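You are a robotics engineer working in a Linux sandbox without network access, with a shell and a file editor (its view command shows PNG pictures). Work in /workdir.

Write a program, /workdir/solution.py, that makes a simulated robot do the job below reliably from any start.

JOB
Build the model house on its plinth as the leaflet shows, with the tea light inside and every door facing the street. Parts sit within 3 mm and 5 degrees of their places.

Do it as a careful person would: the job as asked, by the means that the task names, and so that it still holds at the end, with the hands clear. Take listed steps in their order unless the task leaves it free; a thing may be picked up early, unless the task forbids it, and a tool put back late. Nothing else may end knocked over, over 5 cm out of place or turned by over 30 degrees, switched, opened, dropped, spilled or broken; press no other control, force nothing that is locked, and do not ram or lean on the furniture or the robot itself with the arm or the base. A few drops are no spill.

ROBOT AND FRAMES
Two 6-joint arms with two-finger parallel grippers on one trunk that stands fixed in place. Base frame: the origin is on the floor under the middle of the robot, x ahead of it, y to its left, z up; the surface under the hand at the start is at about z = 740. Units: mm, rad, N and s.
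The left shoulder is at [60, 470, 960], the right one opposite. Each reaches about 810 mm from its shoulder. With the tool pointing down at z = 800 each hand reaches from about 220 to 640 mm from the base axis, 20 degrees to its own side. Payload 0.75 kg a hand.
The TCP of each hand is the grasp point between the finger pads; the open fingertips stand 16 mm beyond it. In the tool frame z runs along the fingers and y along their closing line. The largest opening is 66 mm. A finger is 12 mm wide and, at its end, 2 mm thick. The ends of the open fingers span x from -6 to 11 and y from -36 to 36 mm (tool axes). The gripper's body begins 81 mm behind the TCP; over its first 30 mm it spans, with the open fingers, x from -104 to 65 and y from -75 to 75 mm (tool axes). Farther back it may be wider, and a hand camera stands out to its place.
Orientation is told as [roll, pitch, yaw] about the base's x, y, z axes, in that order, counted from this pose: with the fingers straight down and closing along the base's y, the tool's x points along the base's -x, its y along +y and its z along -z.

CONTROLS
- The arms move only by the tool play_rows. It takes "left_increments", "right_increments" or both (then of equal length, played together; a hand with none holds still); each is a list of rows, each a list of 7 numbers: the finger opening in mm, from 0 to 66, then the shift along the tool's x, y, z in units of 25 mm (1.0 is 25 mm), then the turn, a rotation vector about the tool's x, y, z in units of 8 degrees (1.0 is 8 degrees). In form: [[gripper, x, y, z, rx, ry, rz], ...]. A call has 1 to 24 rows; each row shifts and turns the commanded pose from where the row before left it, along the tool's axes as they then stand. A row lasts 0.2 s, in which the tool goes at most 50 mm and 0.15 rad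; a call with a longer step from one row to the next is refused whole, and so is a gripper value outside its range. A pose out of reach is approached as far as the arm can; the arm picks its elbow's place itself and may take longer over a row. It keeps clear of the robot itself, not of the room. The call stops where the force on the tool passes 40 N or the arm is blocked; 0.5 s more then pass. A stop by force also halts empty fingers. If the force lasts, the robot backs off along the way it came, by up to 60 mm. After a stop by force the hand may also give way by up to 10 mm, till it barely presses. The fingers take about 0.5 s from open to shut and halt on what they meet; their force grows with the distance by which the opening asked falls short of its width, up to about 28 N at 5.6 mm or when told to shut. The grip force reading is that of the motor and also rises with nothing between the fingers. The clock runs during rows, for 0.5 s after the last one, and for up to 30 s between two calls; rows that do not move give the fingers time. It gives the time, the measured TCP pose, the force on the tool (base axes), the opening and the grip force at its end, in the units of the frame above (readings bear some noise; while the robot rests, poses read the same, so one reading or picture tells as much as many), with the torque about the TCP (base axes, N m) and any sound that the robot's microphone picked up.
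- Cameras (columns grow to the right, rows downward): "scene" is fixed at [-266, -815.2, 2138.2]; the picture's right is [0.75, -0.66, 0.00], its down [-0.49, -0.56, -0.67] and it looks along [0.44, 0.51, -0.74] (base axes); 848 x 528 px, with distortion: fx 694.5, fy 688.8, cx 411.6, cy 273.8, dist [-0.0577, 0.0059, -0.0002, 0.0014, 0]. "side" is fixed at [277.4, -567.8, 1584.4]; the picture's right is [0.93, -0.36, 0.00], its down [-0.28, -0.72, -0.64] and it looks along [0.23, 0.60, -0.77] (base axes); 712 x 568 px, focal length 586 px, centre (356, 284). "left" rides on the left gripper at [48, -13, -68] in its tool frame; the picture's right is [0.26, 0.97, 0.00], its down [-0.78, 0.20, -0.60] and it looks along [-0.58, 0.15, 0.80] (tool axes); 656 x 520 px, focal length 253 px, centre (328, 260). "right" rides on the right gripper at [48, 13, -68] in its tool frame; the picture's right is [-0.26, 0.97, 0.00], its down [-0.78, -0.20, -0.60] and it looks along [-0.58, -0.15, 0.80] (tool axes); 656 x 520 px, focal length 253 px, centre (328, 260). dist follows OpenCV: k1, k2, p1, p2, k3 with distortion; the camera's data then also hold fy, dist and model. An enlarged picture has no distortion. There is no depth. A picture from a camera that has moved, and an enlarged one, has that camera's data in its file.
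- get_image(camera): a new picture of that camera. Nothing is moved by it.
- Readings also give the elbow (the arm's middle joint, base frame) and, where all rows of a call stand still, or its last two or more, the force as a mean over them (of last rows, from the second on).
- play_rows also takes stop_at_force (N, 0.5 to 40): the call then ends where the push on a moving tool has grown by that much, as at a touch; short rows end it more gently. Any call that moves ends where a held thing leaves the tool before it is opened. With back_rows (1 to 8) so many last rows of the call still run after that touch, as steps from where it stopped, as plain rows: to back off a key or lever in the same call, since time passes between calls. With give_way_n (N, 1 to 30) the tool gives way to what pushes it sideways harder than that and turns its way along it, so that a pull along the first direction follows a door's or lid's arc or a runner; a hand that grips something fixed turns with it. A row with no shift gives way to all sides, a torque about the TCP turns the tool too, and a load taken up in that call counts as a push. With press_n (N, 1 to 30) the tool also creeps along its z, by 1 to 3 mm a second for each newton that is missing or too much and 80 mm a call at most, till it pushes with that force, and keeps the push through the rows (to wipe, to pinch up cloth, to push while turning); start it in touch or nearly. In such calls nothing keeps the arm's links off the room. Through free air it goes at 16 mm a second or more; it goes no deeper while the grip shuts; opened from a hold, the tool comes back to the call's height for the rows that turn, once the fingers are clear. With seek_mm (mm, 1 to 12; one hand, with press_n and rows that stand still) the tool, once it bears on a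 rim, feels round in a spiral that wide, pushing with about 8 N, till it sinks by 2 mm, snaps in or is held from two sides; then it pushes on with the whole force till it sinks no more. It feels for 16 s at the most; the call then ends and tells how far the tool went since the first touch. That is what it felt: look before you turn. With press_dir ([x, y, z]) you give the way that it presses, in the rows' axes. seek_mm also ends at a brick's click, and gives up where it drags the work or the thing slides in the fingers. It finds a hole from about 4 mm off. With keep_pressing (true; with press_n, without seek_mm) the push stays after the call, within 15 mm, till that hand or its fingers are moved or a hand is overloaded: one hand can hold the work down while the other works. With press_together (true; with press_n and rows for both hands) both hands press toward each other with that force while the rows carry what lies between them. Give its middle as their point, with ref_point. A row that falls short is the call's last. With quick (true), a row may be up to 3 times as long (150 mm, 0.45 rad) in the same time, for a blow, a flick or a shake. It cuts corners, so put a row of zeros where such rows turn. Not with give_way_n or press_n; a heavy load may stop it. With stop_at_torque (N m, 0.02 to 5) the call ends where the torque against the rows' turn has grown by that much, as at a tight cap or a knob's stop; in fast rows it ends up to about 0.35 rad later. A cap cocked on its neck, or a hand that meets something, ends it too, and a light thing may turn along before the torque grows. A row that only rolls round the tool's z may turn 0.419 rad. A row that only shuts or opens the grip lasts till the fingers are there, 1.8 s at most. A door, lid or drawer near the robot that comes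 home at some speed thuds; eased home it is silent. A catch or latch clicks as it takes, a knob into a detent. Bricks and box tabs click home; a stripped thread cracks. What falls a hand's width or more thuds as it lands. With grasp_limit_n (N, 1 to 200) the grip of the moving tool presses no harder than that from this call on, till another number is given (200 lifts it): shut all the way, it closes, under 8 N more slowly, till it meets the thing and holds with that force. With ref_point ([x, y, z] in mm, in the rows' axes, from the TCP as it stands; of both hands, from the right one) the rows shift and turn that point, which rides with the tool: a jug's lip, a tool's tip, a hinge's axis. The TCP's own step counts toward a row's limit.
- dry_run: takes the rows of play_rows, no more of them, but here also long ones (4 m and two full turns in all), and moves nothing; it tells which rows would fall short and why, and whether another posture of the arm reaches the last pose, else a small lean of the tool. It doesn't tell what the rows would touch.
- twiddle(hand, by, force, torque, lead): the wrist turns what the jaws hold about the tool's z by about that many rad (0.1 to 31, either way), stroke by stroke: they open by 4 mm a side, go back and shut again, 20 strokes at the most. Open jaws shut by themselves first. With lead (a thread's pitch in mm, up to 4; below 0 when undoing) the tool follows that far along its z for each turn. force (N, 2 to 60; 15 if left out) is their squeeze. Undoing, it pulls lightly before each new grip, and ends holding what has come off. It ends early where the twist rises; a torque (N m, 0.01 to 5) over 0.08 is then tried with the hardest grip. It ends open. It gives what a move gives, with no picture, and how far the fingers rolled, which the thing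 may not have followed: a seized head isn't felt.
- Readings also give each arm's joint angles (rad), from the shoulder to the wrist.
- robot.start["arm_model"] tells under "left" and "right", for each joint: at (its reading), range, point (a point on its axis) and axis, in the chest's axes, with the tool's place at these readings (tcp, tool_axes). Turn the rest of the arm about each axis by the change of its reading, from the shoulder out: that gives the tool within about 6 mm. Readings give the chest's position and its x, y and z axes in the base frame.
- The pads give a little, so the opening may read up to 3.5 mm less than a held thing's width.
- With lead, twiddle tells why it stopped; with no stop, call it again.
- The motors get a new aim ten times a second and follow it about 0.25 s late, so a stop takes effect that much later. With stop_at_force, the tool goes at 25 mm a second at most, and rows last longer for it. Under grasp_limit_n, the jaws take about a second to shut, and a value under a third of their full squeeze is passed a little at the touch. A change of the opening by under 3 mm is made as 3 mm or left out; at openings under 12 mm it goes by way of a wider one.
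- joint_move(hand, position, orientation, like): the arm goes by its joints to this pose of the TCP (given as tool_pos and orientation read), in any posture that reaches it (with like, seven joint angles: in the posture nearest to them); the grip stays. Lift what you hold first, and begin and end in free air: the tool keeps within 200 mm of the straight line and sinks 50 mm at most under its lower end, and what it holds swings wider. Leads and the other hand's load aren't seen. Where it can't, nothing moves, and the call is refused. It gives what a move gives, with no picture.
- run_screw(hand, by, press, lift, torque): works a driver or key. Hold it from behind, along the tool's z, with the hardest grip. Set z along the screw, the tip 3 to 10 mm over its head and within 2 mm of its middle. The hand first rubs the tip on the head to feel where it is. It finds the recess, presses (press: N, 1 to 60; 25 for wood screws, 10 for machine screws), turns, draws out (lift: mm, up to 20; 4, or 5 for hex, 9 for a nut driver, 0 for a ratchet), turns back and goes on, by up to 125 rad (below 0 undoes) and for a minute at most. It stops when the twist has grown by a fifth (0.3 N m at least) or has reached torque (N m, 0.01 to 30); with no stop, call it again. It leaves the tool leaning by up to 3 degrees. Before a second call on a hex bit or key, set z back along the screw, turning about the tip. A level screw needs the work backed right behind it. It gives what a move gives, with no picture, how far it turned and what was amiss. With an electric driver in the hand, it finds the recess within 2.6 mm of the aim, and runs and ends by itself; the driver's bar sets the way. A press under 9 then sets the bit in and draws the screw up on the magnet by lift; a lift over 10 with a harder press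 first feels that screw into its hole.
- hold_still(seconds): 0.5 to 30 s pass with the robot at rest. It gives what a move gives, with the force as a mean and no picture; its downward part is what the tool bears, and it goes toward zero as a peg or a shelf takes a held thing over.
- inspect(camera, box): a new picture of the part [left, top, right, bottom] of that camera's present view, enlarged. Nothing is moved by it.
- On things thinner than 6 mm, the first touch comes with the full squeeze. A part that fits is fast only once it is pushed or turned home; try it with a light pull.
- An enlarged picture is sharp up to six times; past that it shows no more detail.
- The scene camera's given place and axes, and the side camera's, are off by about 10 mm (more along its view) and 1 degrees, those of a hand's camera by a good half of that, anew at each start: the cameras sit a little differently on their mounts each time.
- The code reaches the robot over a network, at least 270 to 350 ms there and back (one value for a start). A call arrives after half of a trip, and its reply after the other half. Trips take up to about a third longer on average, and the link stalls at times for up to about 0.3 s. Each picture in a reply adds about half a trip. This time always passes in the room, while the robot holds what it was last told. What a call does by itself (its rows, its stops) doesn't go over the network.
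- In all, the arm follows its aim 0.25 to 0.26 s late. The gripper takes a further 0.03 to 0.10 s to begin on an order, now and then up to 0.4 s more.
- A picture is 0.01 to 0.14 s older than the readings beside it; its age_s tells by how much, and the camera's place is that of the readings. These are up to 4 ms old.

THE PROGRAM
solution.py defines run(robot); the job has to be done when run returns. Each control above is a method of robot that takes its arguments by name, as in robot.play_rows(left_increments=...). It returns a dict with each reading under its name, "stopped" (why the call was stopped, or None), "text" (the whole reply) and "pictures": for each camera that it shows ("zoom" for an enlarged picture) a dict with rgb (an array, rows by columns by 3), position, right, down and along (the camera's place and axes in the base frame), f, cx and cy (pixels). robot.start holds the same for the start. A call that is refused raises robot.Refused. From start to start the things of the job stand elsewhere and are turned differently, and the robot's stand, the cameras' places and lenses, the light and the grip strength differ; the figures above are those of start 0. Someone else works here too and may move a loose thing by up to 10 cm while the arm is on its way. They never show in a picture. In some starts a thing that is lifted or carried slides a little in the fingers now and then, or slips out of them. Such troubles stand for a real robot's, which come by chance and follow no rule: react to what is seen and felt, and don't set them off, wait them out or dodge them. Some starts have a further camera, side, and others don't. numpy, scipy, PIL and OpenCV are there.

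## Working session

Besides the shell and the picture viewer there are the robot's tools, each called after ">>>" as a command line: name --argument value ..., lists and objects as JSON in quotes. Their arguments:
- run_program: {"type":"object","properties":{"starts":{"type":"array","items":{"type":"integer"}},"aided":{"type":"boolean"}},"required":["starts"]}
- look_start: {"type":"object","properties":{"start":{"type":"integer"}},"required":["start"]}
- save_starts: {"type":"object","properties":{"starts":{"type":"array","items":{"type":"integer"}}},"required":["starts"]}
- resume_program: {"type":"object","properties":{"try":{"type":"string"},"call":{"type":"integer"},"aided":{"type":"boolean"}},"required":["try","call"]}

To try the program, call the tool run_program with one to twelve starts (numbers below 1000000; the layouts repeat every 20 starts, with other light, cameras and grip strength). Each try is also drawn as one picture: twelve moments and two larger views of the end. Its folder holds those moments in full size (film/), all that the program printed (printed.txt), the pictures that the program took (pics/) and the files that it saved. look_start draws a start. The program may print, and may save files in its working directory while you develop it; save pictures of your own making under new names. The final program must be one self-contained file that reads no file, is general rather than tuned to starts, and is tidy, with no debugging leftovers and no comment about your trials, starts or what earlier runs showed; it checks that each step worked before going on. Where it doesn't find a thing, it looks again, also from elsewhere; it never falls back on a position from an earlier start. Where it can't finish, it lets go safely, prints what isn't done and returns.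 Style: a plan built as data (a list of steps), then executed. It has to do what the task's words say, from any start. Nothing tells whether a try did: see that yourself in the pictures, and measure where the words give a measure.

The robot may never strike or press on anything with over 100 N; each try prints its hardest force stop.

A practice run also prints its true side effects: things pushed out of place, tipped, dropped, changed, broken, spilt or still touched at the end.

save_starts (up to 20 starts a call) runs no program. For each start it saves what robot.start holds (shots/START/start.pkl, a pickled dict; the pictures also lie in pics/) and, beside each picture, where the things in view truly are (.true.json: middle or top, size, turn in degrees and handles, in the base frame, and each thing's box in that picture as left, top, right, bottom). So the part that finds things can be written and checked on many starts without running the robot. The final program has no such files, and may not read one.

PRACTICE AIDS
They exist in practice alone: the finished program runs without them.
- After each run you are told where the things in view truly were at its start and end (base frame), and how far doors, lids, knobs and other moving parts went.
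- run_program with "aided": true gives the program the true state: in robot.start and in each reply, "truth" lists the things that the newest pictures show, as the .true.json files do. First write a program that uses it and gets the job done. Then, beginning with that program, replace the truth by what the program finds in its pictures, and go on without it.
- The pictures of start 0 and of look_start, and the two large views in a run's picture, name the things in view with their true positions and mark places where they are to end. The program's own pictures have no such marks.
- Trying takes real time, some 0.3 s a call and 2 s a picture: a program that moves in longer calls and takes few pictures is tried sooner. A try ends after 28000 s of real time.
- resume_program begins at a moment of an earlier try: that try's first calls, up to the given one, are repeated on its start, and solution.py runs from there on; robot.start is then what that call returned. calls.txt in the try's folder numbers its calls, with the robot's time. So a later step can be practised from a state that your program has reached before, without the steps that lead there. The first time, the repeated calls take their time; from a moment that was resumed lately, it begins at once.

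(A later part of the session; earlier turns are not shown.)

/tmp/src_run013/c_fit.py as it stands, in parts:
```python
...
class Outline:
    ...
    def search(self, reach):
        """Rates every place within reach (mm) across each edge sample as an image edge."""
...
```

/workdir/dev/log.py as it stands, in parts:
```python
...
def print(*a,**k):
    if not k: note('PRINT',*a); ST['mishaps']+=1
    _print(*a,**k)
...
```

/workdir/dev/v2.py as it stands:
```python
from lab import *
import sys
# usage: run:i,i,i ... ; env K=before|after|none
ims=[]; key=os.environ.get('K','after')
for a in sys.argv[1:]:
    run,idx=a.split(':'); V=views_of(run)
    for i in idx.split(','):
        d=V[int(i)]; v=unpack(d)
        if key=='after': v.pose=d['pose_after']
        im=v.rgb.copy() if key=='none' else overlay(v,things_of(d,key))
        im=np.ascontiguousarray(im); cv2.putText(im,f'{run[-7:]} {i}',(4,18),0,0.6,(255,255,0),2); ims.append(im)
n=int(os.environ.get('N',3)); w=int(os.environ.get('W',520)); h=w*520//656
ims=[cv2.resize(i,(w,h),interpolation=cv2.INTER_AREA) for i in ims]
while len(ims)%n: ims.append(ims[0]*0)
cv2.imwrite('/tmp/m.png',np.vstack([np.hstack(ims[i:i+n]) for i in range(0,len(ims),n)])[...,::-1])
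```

```bash
cd /workdir && grep -v "   slide" runs/013_start3/notes.txt | awk '/PLAN street lamp/{p=1} p' | cut -c1-190 | head -90
```

```text
[636 1623s] PLAN street lamp : lamp [ 622.5 -346.9  812.1] y-1 t0 right w6.6 at [ 0. -0. 62.] 40v 40v skew 0 cost 13 FINAL
[640 1634s]  view164 lamp 0.82/0.82 moved [ 1.4 -0.6  0.4] [ 0.5 -0.1  0. ]
[646 1646s]   fingers 0 -> 5.5
[648 1648s]  view165 hand lamp 0.88/0.79 slid [ 0.6  0.2 -3.3] [ 0.6 -2.5 -0.5]
[651 1658s]  view166 hand lamp 0.98/0.80 slid [ 0.4  0.1 -0.9] [ 0.1 -0.7 -0.1]
[651 1658s]   support [0. 0. 0.] [0. 0. 0.] reckoned [-0.2  0.4 -0.2] [0.  0.1 0. ]
[659 1672s]   pressed [0.4 0.7 6.8]
[663 1677s]  view167 hand lamp 0.99/0.78 slid [0.1 0.1 0.1] [ 0.1  0.2 -0.1]
[663 1677s]   support [0. 0. 0.] [0. 0. 0.] reckoned [-0.2  0.4 -0.1] [ 0.   0.1 -0. ]
[668 1686s]   pressed [ 0.5  1.1 15.6]
[672 1692s]  view168 hand lamp 0.99/0.78 slid [ 0.1 -0.  -0.4] [ 0.1  0.1 -0. ]
[672 1692s]   support [0. 0. 0.] [0. 0. 0.] reckoned [-0.2  0.2 -0.1] [ 0.   0.1 -0. ]
[676 1700s]   pressed [ 1.8  2.8 17.3]
[680 1705s]  view169 hand lamp 0.98/0.79 slid [0.1 0.  0.5] [-0.1  0.   0.1]
[680 1705s]   support [0. 0. 0.] [0. 0. 0.] reckoned [-0.2  0.2 -0.1] [ 0.  0. -0.]
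[687 1717s]   pressed [ 1.1  2.  17.1]
[691 1722s]  view170 hand lamp 0.98/0.78 slid [ 0.1  0.  -0. ] [-0.1  1.2  0.1]
[691 1722s]   support [0. 0. 0.] [0. 0. 0.] reckoned [-0.2  0.   0.1] [ 0.  0. -0.]
[695 1729s]   pressed [ 1.   1.5 15. ]
[699 1734s]  view171 hand lamp 0.98/0.79 slid [-0.1 -0.   0.1] [0.  1.3 0. ]
[699 1734s]   support [0. 0. 0.] [0. 0. 0.] reckoned [-0.  -0.1 -0.1] [ 0.   0.1 -0. ]
[702 1740s]   pressed [ 2.3  0.8 17. ]
[705 1745s] PRINT Mishap: the street lamp does not go in.
[713 1765s]   pressed [1.6 2.4 0.8]
[715 1768s]   fingers 30.6 -> 30.8
[722 1794s]  view173 lamp NOT SEEN
[722 1794s]  LOSE lamp [339.4  -4.6 791.7] y-92 t39 view173
[727 1809s]  IN PLACE water tank [ 1.   1.  -0.2] [-0.1 -0.1 -0.5]
[727 1809s]  IN PLACE stair hut [ 0.5  0.9 -0.2] [0.1 0.8 0.5]
[727 1809s]  IN PLACE upper trough [ 0.4  0.4 -0.3] [-0.3  0.3  0.4]
[727 1809s]  IN PLACE lower trough [0.2 0.1 0.2] [-0.7  1.6  0.2]
[727 1809s]   hidden tea light
[727 1809s]  CHECKED house, open: ['street lamp'] view175
[727 1809s] PRINT Mishap: the lamp is not found.
[733 1819s]   found lamp [360.5  -8.1 749.5] y101 t88 0.78/0.71
[738 1839s]  view180 lamp 0.80/0.81 moved [ 0.2 -1.1  1.1] [ 0.   0.3 -0.2]
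[738 1839s] PLAN street lamp : lamp [360.7  -9.4 750.3] y100 t88 right w11 at [ 0.  0. 36.] 18^ 70v skew 0 cost 16 FINAL
[742 1846s]  view183 lamp 0.91/0.79 moved [0.4 0.1 0. ] [-0.  -0.1  0.2]
[746 1856s]   fingers 0 -> 10.5
[748 1858s]  view184 hand lamp 0.96/0.77 slid [-0.6 -0.4 -0.1] [ 0.2 -1.8 -0.6]
[751 1867s]  view185 hand lamp 0.93/0.76 slid [ 0.5  0.2 -0.7] [0.  2.6 0. ]
[751 1867s]   support [0. 0. 0.] [0. 0. 0.] reckoned [-0.6  0.1  0.1] [ 0. -0.  0.]
[755 1875s]   pressed [ 1.   0.5 14.9]
[759 1879s]  view186 hand lamp 0.92/0.77 slid [ 0.1  0.  -0.2] [-0.   0.8  0.1]
[759 1879s]   support [0. 0. 0.] [0. 0. 0.] reckoned [-0.9  0.   0.4] [ 0. -0.  0.]
[764 1888s]   pressed [ 0.8  1.  14.8]
[768 1893s]  view187 hand lamp 0.90/0.77 slid [-0. -0. -0.] [ 0.  -0.2 -0. ]
[768 1893s]   support [0. 0. 0.] [0. 0. 0.] reckoned [-1.   0.1  0. ] [0. 0. 0.]
[776 1906s]   pressed [ 0.9  1.1 14.9]
[780 1910s]  view188 hand lamp 0.92/0.76 slid [-0.3 -0.1  0.5] [ 0.1 -1.8 -0.3]
[780 1910s]   support [0. 0. 0.] [0. 0. 0.] reckoned [-1.1  0.2  0.1] [0. 0. 0.]
[784 1918s]   pressed [ 0.6 -0.4 14.3]
[788 1922s]  view189 hand lamp 0.96/0.76 slid [ 0.2  0.1 -0.3] [ 0.1  1.6 -0.1]
[788 1922s]   support [0. 0. 0.] [0. 0. 0.] reckoned [-1.   0.1  0.1] [ 0.1 -0.   0. ]
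[794 1933s]   pressed [ 0.1  0.7 13.9]
[798 1937s]  view190 hand lamp 0.93/0.75 slid [-0.7 -0.2  1.2] [ 0.1 -2.9 -0.4]
[798 1937s]   support [0. 0. 0.] [0. 0. 0.] reckoned [-1.   0.1  0. ] [0. 0. 0.]
[802 1945s]   pressed [ 1.1  1.2 15.1]
[805 1950s] PRINT Mishap: the street lamp does not go in.
[815 1971s]   pressed [1.  1.8 1.7]
[817 1974s]   fingers 27.0 -> 27.7
[824 2003s]  view192 lamp 0.78/0.80 moved [-0.7 11.2  2.2] [-0.6 20.5  0.5]
[829 2019s]  IN PLACE water tank [ 1.   0.9 -0.1] [-0.2  0.  -0.4]
[829 2019s]  IN PLACE stair hut [ 0.3  1.  -0.2] [0.1 0.9 0.5]
[829 2019s]  IN PLACE upper trough [ 1.2  0.6 -0.1] [-0.2 -0.4  0.2]
[829 2019s]  IN PLACE lower trough [-0.   0.6  0.4] [0.6 1.9 1.4]
[829 2019s]   hidden tea light
[829 2019s]  CHECKED house, open: ['street lamp'] view194
[829 2019s] PLAN street lamp : lamp [368.7   5.8 749.9] y104 t88 left w11 at [ 0.  0. 36.] 24^ 70v skew 0 cost 20 FINAL
[834 2032s]  view197 lamp 0.87/0.78 moved [ 0.3 -0.  -0.5] [ 0.  -0.6  0.4]
[838 2041s]   fingers 0 -> 10.5
[840 2044s]  view198 hand lamp 0.89/0.74 slid [-0.   0.7  0.3] [-0.  -0.2  0. ]
[843 2054s]  view199 hand lamp 0.86/0.72 slid [0.  0.2 0. ] [-0.1  0.1  0.2]
[843 2054s]   support [0. 0. 0.] [0. 0. 0.] reckoned [-0.7 -0.1 -0.1] [ 0.   0.1 -0.1]
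[847 2061s]   pressed [ 0.7 -1.3 14. ]
[851 2066s]  view200 hand lamp 0.87/0.70 slid [-0.1 -0.1  0.1] [-0.   0.3  0.1]
[851 2066s]   support [0. 0. 0.] [0. 0. 0.] reckoned [-0.4 -0.2 -0. ] [ 0.   0.  -0.1]
[855 2074s]   pressed [ 1.6 -0.7 13.5]
[859 2078s]  view201 hand lamp 0.87/0.73 slid [ 0.1  0.  -0.1] [-0.   0.3  0.1]
[859 2078s]   support [0. 0. 0.] [0. 0. 0.] reckoned [-0.5 -0.  -0.2] [ 0.   0.  -0.1]
[865 2089s]   pressed [ 1.7 -1.3 13.9]
[869 2094s]  view202 hand lamp 0.87/0.72 slid [-0.  -0.3  0.1] [ 0.1  1.3 -0.3]
[869 2094s]   support [0. 0. 0.] [0. 0. 0.] reckoned [-0.5 -0.3 -0.2] [ 0.   0.  -0.1]
[873 2101s]   pressed [ 1.5 -0.4 14.1]
[877 2106s]  view203 hand lamp 0.87/0.74 slid [ 0.1  0.2 -0.3] [-0.1  0.3  0.3]
[877 2106s]   support [0. 0. 0.] [0. 0. 0.] reckoned [-0.5 -0.1  0.1] [ 0.   0.1 -0.1]
[885 2121s]   pressed [ 1.4 -1.2 13.6]
[889 2126s]  view204 hand lamp 0.84/0.73 slid [ 0.7 -0.3 -1.5] [ 0.1  1.3 -0.3]
[889 2126s]   support [0. 0. 0.] [0. 0. 0.] reckoned [-0.5 -0.1  0.1] [ 0.  0. -0.]
[895 2138s]   pressed [ 1.9 -1.8 16.2]
```

```bash
cd /workdir && grep -v "   slide" runs/013_start15/notes.txt | awk '/PLAN upper floor/{p=1} p' | grep -v "^ \|PRINT" | sed 's/; the commanded pose is now the measured one//; s/chest position.*//' | cut -c1-260 | head -40; awk '/PLAN street lamp/{p=1} p' runs/013_start3/notes.txt | sed -n 9,34p | cut -c1-200
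```

```text
[276 779s] PLAN upper floor : floor [ 607.2 -252.7  758.8] y3 t0 right w54 at [-30.   0.  10.] 40^ 40^ skew 0 cost 24 FINAL
[281 792s]  view78 floor 0.78/0.79 moved [-0.4 -0.   0.2] [0.1 0.1 0.1]
[285 801s]   fingers 0 -> 52.8
[286 803s] STOP stopped in row 6 (right hand): the held thing left the tool {'right': ([0.482, 0.632, 0.0, 1.703, -1.012, 0.3, -1.826], [-0.4, -0.3, 0.0])} _elbow: [259.8, -366.0, 1167.1] right joints allow a turn about the tool's z of: [4.887, -1.222] 
[287 805s]   fingers 60 -> 59.6
[294 822s]   found floor [ 606.  -252.3  759.7] y2 t0 0.79/0.63
[299 843s]  view83 floor 0.79/0.80 moved [ 0.6  0.1 -0.8] [ 0.1 -0.1  0.2]
[299 843s] PLAN upper floor : floor [ 606.6 -252.2  758.9] y2 t0 right w54 at [-30.   0.  10.] 40^ 40^ skew 0 cost 24 FINAL
[303 848s]  view86 floor 0.82/0.79 moved [ 0.  -0.2 -0.2] [ 0.  -0.3 -0.1]
[307 857s]   fingers 0 -> 53.0
[309 859s]  view87 hand floor 0.64/0.77 slid [ 0.7 -0.2  0. ] [-0.1 -0.  -0.4]
[312 865s]  view88 hand floor 0.53/0.77 slid [-0.   0.   0.2] [0.2 0.  0.1]
[312 865s]   support [0. 0. 0.] [0. 0. 0.] reckoned [-0.2  0.1 -0.3] [ 0.  0. -0.]
[316 872s]   pressed [0.5 1.3 4.9]
[320 877s]  view89 hand floor 0.52/0.78 slid [ 0.  -0.  -0.1] [-0.1 -0.  -0. ]
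[320 877s]   support [0. 0. 0.] [0. 0. 0.] reckoned [ 0.   0.  -0.3] [ 0.  0. -0.]
[329 892s]   pressed [0.2 0.8 0.1]
[331 895s]   fingers 66.0 -> 66.0
[338 919s]  view91 floor 0.82/0.80 moved [ 0.  -0.1 -1.6] [-0.4 -0.2 -0.1]
[338 919s]  IN PLACE upper floor [ 0.2  0.3 -0.5] [-0.  -0.1 -0.4]
[342 934s] STOP stopped in row 9 (left hand): the arm was blocked {'left': ([-0.253, 0.831, 0.0, 1.124, 1.042, 1.459, 0.827], [16.7, 4.0, -3.0])} turn about the tool's z of: [3.84, -2.094] the left forearm leant on something, up to 23 N 
[347 945s] STOP stopped in row 10 (left hand): the arm was blocked {'left': ([-0.244, 0.857, 0.0, 1.011, 0.923, 1.597, 0.885], [5.7, 1.4, 0.6])} ut the tool's z of: [3.84, -2.094] the left forearm leant on something, up to 40 N 
[350 951s] STOP stopped in row 10 (left hand): the force on the tool passed its limit at 40 N (the readings are from after the stop) {'left': ([-0.255, 0.805, 0.0, 1.154, 1.033, 1.449, 0.819], [15.1, 4.0, -2.9])}  N 
[353 958s] STOP stopped in row 10 (left hand): the arm was blocked {'left': ([-0.248, 0.845, 0.0, 1.049, 0.96, 1.564, 0.846], [12.7, 2.8, -1.1])} 3.84, -2.094] the left forearm leant on something, up to 28 N 
[356 964s] STOP stopped in row 10 (left hand): the arm was blocked {'left': ([-0.251, 0.833, 0.0, 1.093, 0.991, 1.504, 0.85], [15.8, 3.1, -2.0])} z of: [3.84, -2.094] the left forearm leant on something, up to 23 N 
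[359 971s] STOP stopped in row 10 (left hand): the arm was blocked {'left': ([-0.257, 0.796, 0.0, 1.155, 1.045, 1.449, 0.799], [13.5, 3.2, -0.5])} z of: [3.84, -2.269] the left forearm leant on something, up to 20 N 
[362 977s] STOP stopped in row 10 (left hand): the arm was blocked {'left': ([-0.257, 0.792, 0.0, 1.164, 1.021, 1.45, 0.824], [15.9, 4.2, -2.8])} z of: [3.84, -2.094] the left forearm leant on something, up to 43 N 
[365 984s] STOP stopped in row 10 (left hand): the arm was blocked {'left': ([-0.253, 0.81, 0.0, 1.133, 1.007, 1.485, 0.824], [13.0, 2.5, -1.8])} 3.84, -2.094] the left forearm leant on something, up to 29 N 
[368 990s] STOP stopped in row 10 (left hand): the arm was blocked {'left': ([-0.246, 0.857, 0.0, 1.035, 0.939, 1.574, 0.873], [12.7, 1.7, -0.6])} 3.84, -2.094] the left forearm leant on something, up to 33 N 
[371 997s] STOP stopped in row 10 (left hand): the arm was blocked (forearm on something outside) {'left': ([-0.248, 0.845, 0.0, 1.077, 0.967, 1.52, 0.857], [16.8, 4.8, -2.3])} eant on something, up to 23 N 
[373 1002s] Traceback (most recent call last):
RuntimeError: cutoff

[373 1002s] cpu 194.19781503299998
[651 1658s]  view166 hand lamp 0.98/0.80 slid [ 0.4  0.1 -0.9] [ 0.1 -0.7 -0.1]
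[651 1658s]   support [0. 0. 0.] [0. 0. 0.] reckoned [-0.2  0.4 -0.2] [0.  0.1 0. ]
[652 1660s]    slide [ -4.4  -1.4 -16.9] miss [-0.3  0.3 -0.7] [0.2 0.1 0.2] F [-7.9, -5.9, 2.5] lag [ -3.4   8.6 -15.3   4.    4.5   8.1]
[653 1662s]    slide [ 0.3 -0.3 -3.3] miss [-1.3 -0.1 -0.8] [0.  0.1 0.3] F [-2.1, -2.2, 2.6] lag [ -2.8   8.3 -24.7   4.9   5.9   4. ]
[654 1664s]    slide [1.3 0.1 0. ] miss [-1.6 -0.1  0.1] [-0.   0.2  0.4] F [-2.6, -1.7, -0.8] lag [  1.7  22.2 -22.6   3.3  11.6   4.6]
[655 1665s]    slide [1.6 0.1 0. ] miss [ 0.6 -0.2  0.3] [-0.1 -0.2  0.2] F [0.9, -0.8, -1.0] lag [  1.8  20.7 -20.9  -0.6   7.4   5.1]
[656 1667s]    slide [-0.6  0.2 -5. ] miss [0.4 1.  4.2] [ 0.3 -0.1  0.2] F [-9.7, -7.2, 6.0] lag [  0.4   2.4 -28.7   5.1  13.5   3.8]
[657 1669s]    slide [-0.4 -1.  -5. ] miss [-1.  -0.1 -0.3] [-0.1  0.3 -0. ] F [-3.4, -2.2, 3.8] lag [ -2.4   8.6 -26.8   0.6  10.5  11.3]
[658 1670s]    slide [ 1.   0.1 -5. ] miss [-0.4 -0.2  1.4] [-0.1  0.3 -0. ] F [-5.1, -3.5, 5.7] lag [  0.4   7.8 -31.3  -1.8  16.   14.7]
[659 1672s]    slide [ 0.4  0.2 -5. ] miss [0.4 0.7 4.4] [ 0.1  0.2 -0. ] F [0.4, -1.5, 7.4] lag [ -3.7   3.8 -33.7  -1.7  18.3  16.2]
[659 1672s]   pressed [0.4 0.7 6.8]
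[663 1677s]  view167 hand lamp 0.99/0.78 slid [0.1 0.1 0.1] [ 0.1  0.2 -0.1]
[663 1677s]   support [0. 0. 0.] [0. 0. 0.] reckoned [-0.2  0.4 -0.1] [ 0.   0.1 -0. ]
[664 1680s]    slide [-0.6  0.6 -7.8] miss [0.2 0.6 1.6] [ 0.1  0.1 -0.1] F [0.8, 0.3, 3.5] lag [ -3.3  10.4 -32.5   1.9  11.4   8.8]
[665 1681s]    slide [-0.2 -0.6 -5.6] miss [-0.3  1.2  1. ] [0.3 0.  0.2] F [1.7, 0.6, 3.2] lag [  1.3  10.7 -31.3   7.9  11.8  -0.5]
[666 1683s]    slide [ 0.3 -1.2 -0. ] miss [-0.1  0.3 -0.6] [0.  0.  0.1] F [0.9, 0.4, -1.3] lag [  1.6  24.4 -24.7   5.   10.7   1.7]
[667 1685s]    slide [ 0.1 -0.3 -5. ] miss [1.  0.6 3. ] [ 0.1 -0.1 -0.3] F [1.4, 0.2, 6.1] lag [  1.6   5.9 -32.    1.1   9.7  12. ]
[668 1686s]    slide [-1.  -0.6 -5. ] miss [0.5 1.1 4.6] [ 0.2  0.  -0.3] F [-3.4, -1.4, 8.3] lag [  6.3   3.9 -32.7   2.7  13.2  13.8]
[668 1686s]   pressed [ 0.5  1.1 15.6]
[672 1692s]  view168 hand lamp 0.99/0.78 slid [ 0.1 -0.  -0.4] [ 0.1  0.1 -0. ]
[672 1692s]   support [0. 0. 0.] [0. 0. 0.] reckoned [-0.2  0.2 -0.1] [ 0.   0.1 -0. ]
[673 1694s]    slide [ 0.2  1.6 -8.1] miss [0.8 0.4 1.6] [-0.  -0.3 -0.1] F [2.3, 1.9, 3.6] lag [  7.6   8.  -28.7  -0.7   4.8   7.8]
[674 1696s]    slide [-0.8 -0.4 -5.6] miss [-1.6 -1.  -0.4] [-0.4  0.4 -0.1] F [-8.8, -4.3, 3.1] lag [  8.1  10.3 -23.6  -8.   13.4  18.6]
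[675 1698s]    slide [1.6 1.  0. ] miss [0.1 0.3 0.7] [-0.1 -0.  -0. ] F [-3.2, -0.8, -0.3] lag [  8.5  23.9 -23.7  -6.1  10.   15.3]
[676 1700s]    slide [-0.1 -0.3 -5. ] miss [1.8 2.8 4.5] [ 0.8 -0.3 -0.3] F [-2.2, -0.9, 7.3] lag [  7.1   4.7 -29.4   9.4   4.7   7.3]
[676 1700s]   pressed [ 1.8  2.8 17.3]
```

```bash
cd /workdir && for s in 0 7 8 10 11 13; do echo "== $s"; grep -v "   slide" runs/013_start$s/notes.txt | awk '/PLAN street lamp/{p=1} p' | grep "PLAN\|pressed\|street lamp" | cut -c1-150; done; K=none N=3 W=500 python3 dev/v2.py 013_start3:165,166,167,184,185,180
```

```text
== 0
[674 1596s] PLAN street lamp : lamp [ 623.2 -347.2  812.1] y89 t0 right w11 at [ 0.  0. 36.] 40v 40v skew 0 cost 12 FINAL
[693 1637s]   pressed [ 0.3  0.6 13.2]
[705 1655s]   pressed [0.3 1.  0.2]
[715 1685s]  IN PLACE street lamp [-0.5 -0.2  1.5] [ 0.1  0.  -0. ]
[721 1707s]  IN PLACE street lamp [ 0.2 -0.4  0.4] [-0.2  0.1  0. ]
== 7
[524 1426s] PLAN street lamp : lamp [ 611.9 -345.9  811.5] y-6 t0 right w11 at [ 0.  0. 36.] 40v 40v skew 0 cost 13 FINAL
[549 1476s]   pressed [0.4 0.9 1.2]
[558 1504s]  IN PLACE street lamp [-0.4 -0.5  1.3] [-0.   0.1  0. ]
[563 1519s]  IN PLACE street lamp [-0.   0.1  0.5] [0.  0.1 0. ]
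== 8
[540 1423s] PLAN street lamp : lamp [ 619.1 -341.6  812.4] y85 t0 right w11 at [ 0.  0. 36.] 40v 40v skew 0 cost 11 FINAL
[561 1465s]   pressed [0.3 1.4 0.2]
[572 1495s]  IN PLACE street lamp [-0.2 -0.7  1.6] [ 0.  0. -0.]
[577 1510s]  IN PLACE street lamp [0.1 0.3 0.6] [0.  0.1 0. ]
== 10
[613 1554s] PLAN street lamp : lamp [ 623.2 -346.6  811.8] y-1 t0 right w11 at [ 0.  0. 36.] 40v 40v skew 0 cost 12 FINAL
[634 1597s]   pressed [0.3 1.1 0.9]
[643 1624s]  IN PLACE street lamp [-0.1 -0.   0.9] [-0.   0.1 -0. ]
[648 1638s]  IN PLACE street lamp [0.2 0.  0.2] [-0.1 -0.1 -0. ]
[654 1660s]  IN PLACE street lamp [0. 0. 0.] [0. 0. 0.]
[660 1682s]  IN PLACE street lamp [ 0.2  0.  -0.1] [-0.2  0.1 -0. ]
== 11
[749 1803s] PLAN street lamp : lamp [ 613.9 -335.9  811.8] y87 t0 right w11 at [ 0.  0. 36.] 40v 40v skew 0 cost 11 FINAL
[770 1845s]   pressed [0.7 0.9 0.2]
[778 1871s]  IN PLACE street lamp [-0.4 -0.4  0.9] [ 0.1  0.1 -0. ]
[783 1886s]  IN PLACE street lamp [-0.3 -0.2  0.3] [-0.1  0.1  0. ]
== 13
[611 1591s] PLAN street lamp : lamp [ 630.6 -347.   811.8] y-3 t0 right w11 at [ 0.  0. 36.] 40v 40v skew 0 cost 11 FINAL
[634 1638s]   pressed [0.4 1.5 7.5]
[644 1654s]   pressed [-0.1  0.2  0.1]
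[653 1681s]  IN PLACE street lamp [-0.3 -0.6  1.5] [-0.1 -0.2 -0. ]
[658 1695s]  IN PLACE street lamp [ 0.1 -0.1  0.4] [-0.1 -0.2 -0. ]
```

View /tmp/m.png

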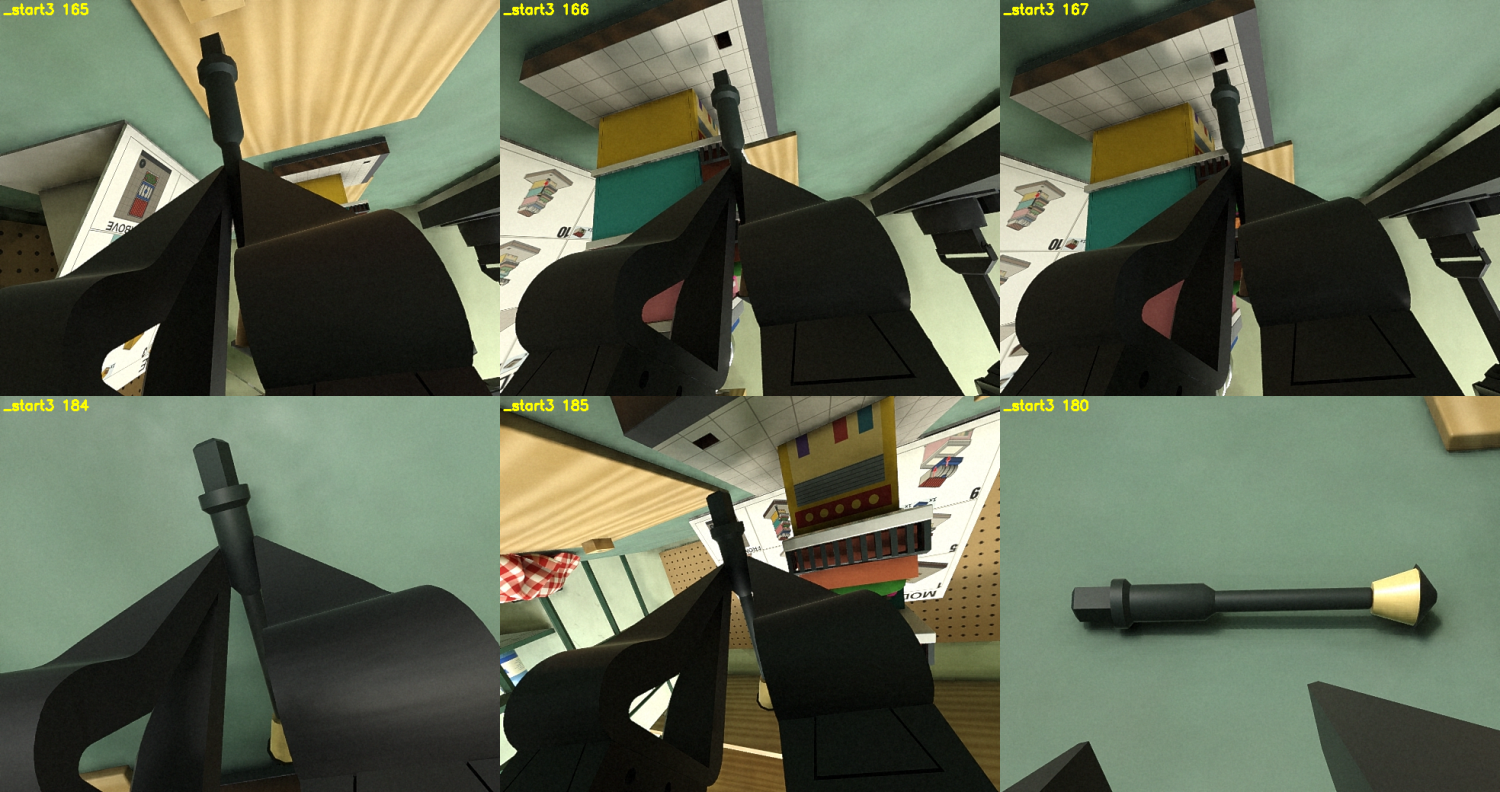

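```bash
cd /workdir; ls runs/013_start15/film | head -20; python3 - <<'EOF'
import cv2,glob,numpy as np
f=sorted(glob.glob('runs/013_start15/film/*'))
ims=[cv2.imread(x) for x in f[-3:]]
print([i.shape for i in ims])
ims=[cv2.resize(i,(int(i.shape[1]*480/i.shape[0]),480)) for i in ims[-2:]]
cv2.imwrite('/tmp/m.png',np.hstack(ims))
EOF
```

```text
00_0s.png
01_35s.png
02_80s.png
03_115s.png
04_173s.png
05_221s.png
06_308s.png
07_387s.png
08_498s.png
09_624s.png
10_863s.png
11_1002s.png
[(400, 640, 3), (400, 640, 3), (400, 640, 3)]
```

View /workdir/runs/013_start15/film.png

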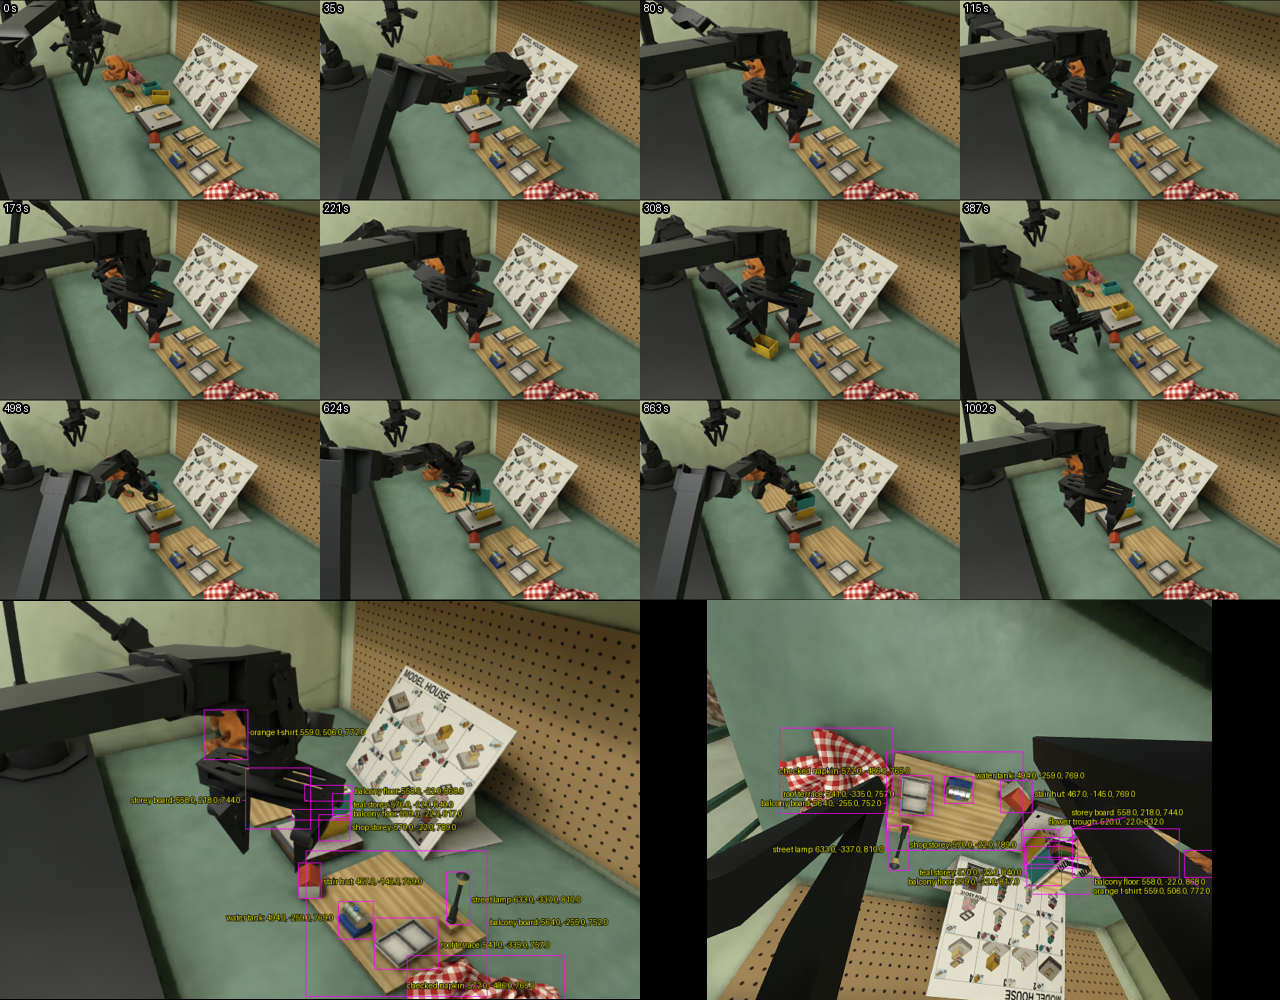

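```bash
cd /workdir && cat > dev/sum.py <<'EOF'
import sys,re,glob
for d in sorted(sum((glob.glob(f'/workdir/runs/{a}*') for a in sys.argv[1:]),[])):
    steps=[]; odd=[]
    for l in open(d+'/notes.txt'):
        m=re.match(r'\[(\d+) (\d+)s\] *(.*)',l)
        if not m: continue
        n,t,x=int(m[1]),int(m[2]),m[3]
        if x.startswith('PLAN'):
            title=x[5:x.index(' :')]
            if not steps or steps[-1][0]!=title: steps.append([title,''])
            steps[-1][1]+='F' if 'FINAL' in x else 'm'
        elif x.startswith('pressed') and steps and 'F' in steps[-1][1]:
            h=float(x[9:-1].split()[2]); steps[-1][1]+='.' if h<2.8 else f'({h:.0f})'
        elif re.search('LOSE|TURNED|NOT SEEN|NOT IN PLACE|STOP|Mishap|CHECKED|SOUND|Error',x):
            x=re.sub(r'\s+',' ',x.replace('PRINT Mishap:','!').replace('; the commanded pose is now the measured one',''))
            if not x.startswith('! stopped'): odd.append(f'{n}:{x[:90]}')
    print(d.split('/')[-1],t,'s |',' '.join(f"{a.split()[0][:4]}{a.split()[-1][0] if ' ' in a else ''}:{b}" for a,b in steps)); print('     ','; '.join(odd[:16]))
EOF
python3 dev/sum.py 013
```

```text
013_start0 1713 s | teal:F. shop:mF(7)(7). lowef:F(6). teals:mF(8). lowet:F. uppef:mF. pinks:mF. uppet:mF(3)(3). roof:F. staih:mF(4). watet:F(7)(8)(12)(9). strel:F(13).
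      721:CHECKED house, open: [] view168
013_start10 1688 s | teal:F. shop:mF. lowef:FF. teals:mF(11). lowet:mF. uppef:mF(5). pinks:mF. uppet:mF. roof:F. staih:mF. watet:F. strel:F.
      146:LOSE floor [ 601.9 -261.5 758.8] y-0 t0 view45; 648:CHECKED house, open: ['lower trough'] view170; 660:CHECKED house, open: [] view174
013_start11 1892 s | teal:F.F(5)(5)(5)(5)(5). shop:mF(7). lowef:mF(6). teals:F. lowet:F. uppef:mF. pinks:mF. uppet:mmF. roof:mF.F. staih:F. watet:F(7). strel:F.
      79:NOT IN PLACE tea light [-0. -4.4 2.7] [-11.2 0.4 -0. ]; 85:CHECKED house, open: ['tea light'] view27; 255:LOSE tank [ 466.6 -215.3 769. ] y-31 t1 view60; 505:view121 trough NOT SEEN; 505:view121 hand trough NOT SEEN; 505:! the trough is not made out in the hand.; 615:view146 roof NOT SEEN; 615:view146 hand roof NOT SEEN; 615:! the roof is not made out in the hand.; 783:CHECKED house, open: [] view185
013_start13 1701 s | teal:F. shop:mF. lowef:mF. teals:mF. lowet:F. uppef:mF. pinks:mF. uppet:mFF. roof:F. staih:mF. watet:F. strel:F(8).
      435:LOSE trough [347.9 102.2 756. ] y-80 t0 view113; 658:CHECKED house, open: [] view169
013_start15 1002 s | teal:F. shop:mF. lowef:F. teals:mF. lowet:F. uppef:FF(5).
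      286:STOP stopped in row 6 (right hand): the held thing left the tool {'right': ([0.482, 0.632,; 342:STOP stopped in row 9 (left hand): the arm was blocked {'left': ([-0.253, 0.831, 0.0, 1.12; 343:! the left arm falls short.; 344:! the left arm falls short.; 347:STOP stopped in row 10 (left hand): the arm was blocked {'left': ([-0.244, 0.857, 0.0, 1.0; 350:STOP stopped in row 10 (left hand): the force on the tool passed its limit at 40 N (the re; 353:STOP stopped in row 10 (left hand): the arm was blocked {'left': ([-0.248, 0.845, 0.0, 1.0; 356:STOP stopped in row 10 (left hand): the arm was blocked {'left': ([-0.251, 0.833, 0.0, 1.0; 359:STOP stopped in row 10 (left hand): the arm was blocked {'left': ([-0.257, 0.796, 0.0, 1.1; 362:STOP stopped in row 10 (left hand): the arm was blocked {'left': ([-0.257, 0.792, 0.0, 1.1; 365:STOP stopped in row 10 (left hand): the arm was blocked {'left': ([-0.253, 0.81, 0.0, 1.13; 368:STOP stopped in row 10 (left hand): the arm was blocked {'left': ([-0.246, 0.857, 0.0, 1.0; 371:STOP stopped in row 10 (left hand): the arm was blocked (forearm on something outside) {'l; 372:! the left arm falls short.; 373:! the left arm falls short.
013_start3 2301 s | teal:F. shop:mF(6). lowef:F(4). teals:mF. lowet:mF. uppef:mF. pinks:mF. uppet:F. roof:mmF. staih:mF. watet:F. strel:F(7)(16)(17)(17)(15)(17).F(15)(15)(15)(14)(14)(15).F(14)(14)(14)(14)(14)(16)(14)F(15)(15)(15)(15)
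      311:TURNED [-0. -0. 0.1] [ -0.8 -0.5 180. ] 1.0505498804216606; 470:! the resting place is not free.; 705:! the street lamp does not go in.; 722:view173 lamp NOT SEEN; 722:LOSE lamp [339.4 -4.6 791.7] y-92 t39 view173; 727:CHECKED house, open: ['street lamp'] view175; 727:! the lamp is not found.; 805:! the street lamp does not go in.; 829:CHECKED house, open: ['street lamp'] view194; 898:! the street lamp does not go in.; 919:CHECKED house, open: ['street lamp'] view208
013_start7 1525 s | teal:F(3). shop:mF. lowef:F. teals:mF. lowet:F. uppef:F. pinks:mF. uppet:F. roof:F. staih:mF. watet:F. strel:F.
      563:CHECKED house, open: [] view147
013_start8 1516 s | teal:F. shop:mF. lowef:F. teals:mF. lowet:mF. uppef:F. pinks:mF. uppet:F. roof:F. staih:mF. watet:F. strel:F.
      73:TURNED [ 0.1 -0. -0. ] [ -0. -0.2 -90.1] 1.0510004980723906; 577:CHECKED house, open: [] view151
```

```bash
cd /workdir && n() { awk -v a=$2 -v b=$3 '{match($0,/^\[[0-9]+/); k=substr($0,2,RLENGTH-1)+0} k>=a && k<=b' runs/$1/notes.txt | cut -c1-${4:-170}; }; echo S11; n 013_start11 46 135 | grep -v "   slide" ; echo; n 013_start11 495 506| grep -v "   slide"; n 013_start11 590 616 | grep -v "   slide"; echo S3; n 013_start3 445 475 | grep -v "   slide"; echo S10; n 013_start10 640 660; cat > dev/n.sh <<'EOF'
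#!/bin/bash
awk -v a=$2 -v b=$3 '{match($0,/^\[[0-9]+/); k=substr($0,2,RLENGTH-1)+0} k>=a && k<=b' /workdir/runs/$1/notes.txt | grep -v "${X:-   slide}" | cut -c1-${4:-170}
EOF
chmod +x dev/n.sh
```

```text
S11
[47 180s]  view18 tea light 0.73/0.85 moved [ 0.5 -0.   0.1] [ 0.2 -0.7  0.1]
[47 180s] PLAN tea light : tea light [439.5 292.9 762.1] y-11 t22 left w30 at [-0.   0.  13.5] 19^ 40^ skew 0 cost 19 FINAL
[52 193s]  view21 tea light 0.82/0.83 moved [0.2 0.3 0.1] [ 0.3 -0.2  0.1]
[56 201s]   fingers 0 -> 27.9
[58 203s]  view22 hand tea light 0.88/0.80 slid [ 0.1 -0.6  0.3] [0. 1. 0.]
[62 214s]  view23 hand tea light 0.96/0.78 slid [-0.2  0.1  0.4] [ 0.  -1.2  0. ]
[62 214s]   support [0. 0. 0.] [0. 0. 0.] reckoned [0.1 0.1 0.3] [-0. -0.  0.]
[67 224s]   pressed [ 1.3 -0.8  2.2]
[72 232s]   fingers 41.0 -> 41.0
[79 261s]  view25 tea light 0.94/0.83 moved [-0.1 -3.6 -0.2] [-10.8   0.5  -0. ]
[79 261s]  NOT IN PLACE tea light [-0.  -4.4  2.7] [-11.2   0.4  -0. ]
[85 291s]  CHECKED house, open: ['tea light'] view27
[85 291s] PLAN tea light : tea light [570.3 -22.9 786.6] y150 t11 right w30 at [ 0.   0.  13.5] 45v 50v skew 0 cost 18 FINAL
[90 303s]  view30 tea light 0.95/0.80 moved [0.1 0.1 0.1] [-0.1 -0.2  0. ]
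[96 315s]   fingers 0 -> 27.9
[98 317s]  view31 hand tea light 0.84/0.77 slid [-1.2 -0.4  2. ] [ 0.2  0.5 -0.2]
[101 321s]  view32 hand tea light 0.85/0.73 slid [-0.3 -0.2  0.9] [ 0.2 -0.8 -0.3]
[101 321s]   support [0. 0. 0.] [0. 0. 0.] reckoned [0.2 0.5 0. ] [0. 0. 0.]
[107 330s]   pressed [1.3 2.  4.8]
[111 335s]  view33 hand tea light 0.85/0.74 slid [-0.1 -0.1  0.2] [ 0.2  0.  -0.3]
[111 335s]   support [0. 0. 0.] [0. 0. 0.] reckoned [ 0.2  0.4 -0.1] [ 0.  0. -0.]
[115 342s]   pressed [1.6 1.9 5. ]
[119 347s]  view34 hand tea light 0.87/0.75 slid [-0.   0.   0.1] [-0.  0.  0.]
[119 347s]   support [0. 0. 0.] [0. 0. 0.] reckoned [-0.   0.6 -0.1] [0. 0. 0.]
[124 357s]   pressed [0.7 2.  4.9]
[128 362s]  view35 hand tea light 0.88/0.75 slid [ 0.1  0.  -0.2] [ 0.  -0.1 -0. ]
[128 362s]   support [0. 0. 0.] [0. 0. 0.] reckoned [0.1 0.3 0. ] [ 0.  0. -0.]
[133 370s]   pressed [1.3 1.3 4.6]

[499 1263s]  view120 trough 0.34/0.81 moved [-0.2  0.4  0.1] [0.3 0.  0.1]
[503 1271s]   fingers 0 -> 20.2
[505 1273s]  view121 trough NOT SEEN
[505 1273s]  view121 hand trough NOT SEEN
[505 1273s] PRINT Mishap: the trough is not made out in the hand.
[593 1469s]   fingers 0 -> 53.2
[595 1471s]  view141 hand roof 0.72/0.81 slid [ 0.4 -0.3 -1.1] [-0.  -0.4  0.2]
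[598 1477s]  view142 hand roof 0.93/0.82 slid [0. 0. 0.] [ 0.1 -0.  -0. ]
[601 1483s]   pressed [-1.5 -0.8  0. ]
[603 1485s]   fingers 66.0 -> 66.0
[604 1488s] PLAN roof : roof [ 326.9 -227.7  749.4] y100 t0 right w54 at [24.   0.  11.5] 50v 50v skew 0 cost 20 FINAL
[609 1498s]  view145 roof 0.49/0.81 moved [-0.6 -0.1  0. ] [ 0.  -0.1 -0. ]
[613 1507s]   fingers 0 -> 53.0
[615 1508s]  view146 roof NOT SEEN
[615 1508s]  view146 hand roof NOT SEEN
[615 1508s] PRINT Mishap: the roof is not made out in the hand.
S3
[445 1175s]  view115 trough 0.72/0.82 moved [-0.3  1.2 -0.6] [-0.2 -0.4 -0.1]
[445 1175s]  IN PLACE upper trough [-0.   0.5 -0.1] [-0.   0.2  0.2]
[451 1200s]  view117 roof 1.01/0.84 moved [-0.2  0.8  0.2] [ 0.5 -0.1 -0. ]
[451 1200s] PLAN roof : roof [ 513.4 -350.   756.8] y180 t0 right w54 at [-0.   0.  11.5] 10v 10v skew 0 cost 27 [ 358. -127.  740.]
[456 1213s]  view120 roof 1.07/0.83 moved [ 0.1 -1.1  0.7] [-0.5 -0.1 -0. ]
[461 1224s]   fingers 0 -> 53.0
[463 1226s]  view121 hand roof 0.98/0.83 slid [ 0.6 -0.6 -1.1] [ 0.2  0.1 -0.5]
[466 1234s]  view122 hand roof 0.85/0.84 slid [ 0.   0.1 -0.1] [ 0.1  0.  -0.1]
[470 1241s]   pressed [2.4 3.8 5.3]
[470 1241s] PRINT Mishap: the resting place is not free.
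S10
[643 1624s]  view168 lamp 0.89/0.82 moved [-0.3 -1.2  0.2] [-0.1  0.4  0. ]
[643 1624s]  IN PLACE street lamp [-0.1 -0.   0.9] [-0.   0.1 -0. ]
[648 1638s]  IN PLACE street lamp [0.2 0.  0.2] [-0.1 -0.1 -0. ]
[648 1638s]  IN PLACE water tank [-0.3  0.4 -1. ] [-0.3  0.3  0.3]
[648 1638s]  IN PLACE stair hut [-0.1  1.3 -1. ] [0.2 1.7 0.5]
[648 1638s]  IN PLACE upper trough [-0.3 -0.3 -0.5] [-0.3  0.3  0.2]
[648 1638s]   hidden tea light
[648 1638s]  CHECKED house, open: ['lower trough'] view170
[654 1660s]  view172 trough 0.41/0.73 moved [-0.1  0.2 -0.2] [1.  2.  1.7]
[654 1660s]  IN PLACE lower trough [-0.1  0.2 -0.2] [1.  2.  1.7]
[654 1660s]  IN PLACE upper floor [0. 0. 0.] [0. 0. 0.]
[654 1660s]  IN PLACE pink storey [0. 0. 0.] [0. 0. 0.]
[654 1660s]  IN PLACE upper trough [0. 0. 0.] [0. 0. 0.]
[654 1660s]  IN PLACE roof [0. 0. 0.] [0. 0. 0.]
[654 1660s]  IN PLACE stair hut [0. 0. 0.] [0. 0. 0.]
[654 1660s]  IN PLACE water tank [0. 0. 0.] [0. 0. 0.]
[654 1660s]  IN PLACE street lamp [0. 0. 0.] [0. 0. 0.]
[660 1682s]  IN PLACE street lamp [ 0.2  0.  -0.1] [-0.2  0.1 -0. ]
[660 1682s]  IN PLACE water tank [-0.   0.4 -0.7] [-0.2 -0.2  0.3]
[660 1682s]  IN PLACE stair hut [-0.1  1.4 -1. ] [0.1 1.6 0.4]
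[660 1682s]  IN PLACE upper trough [-0.4 -0.3 -0.5] [-0.5  0.3  0.1]
[660 1682s]  IN PLACE lower trough [-0.2 -0.2  1. ] [ 0.6 -0.8  1.2]
[660 1682s]   hidden tea light
[660 1682s]  CHECKED house, open: [] view174
```

```bash
cd /workdir && K=before N=3 W=480 python3 dev/v2.py 013_start11:121,146,60 013_start10:45,169 013_start13:113
```

```text
(no output)
```

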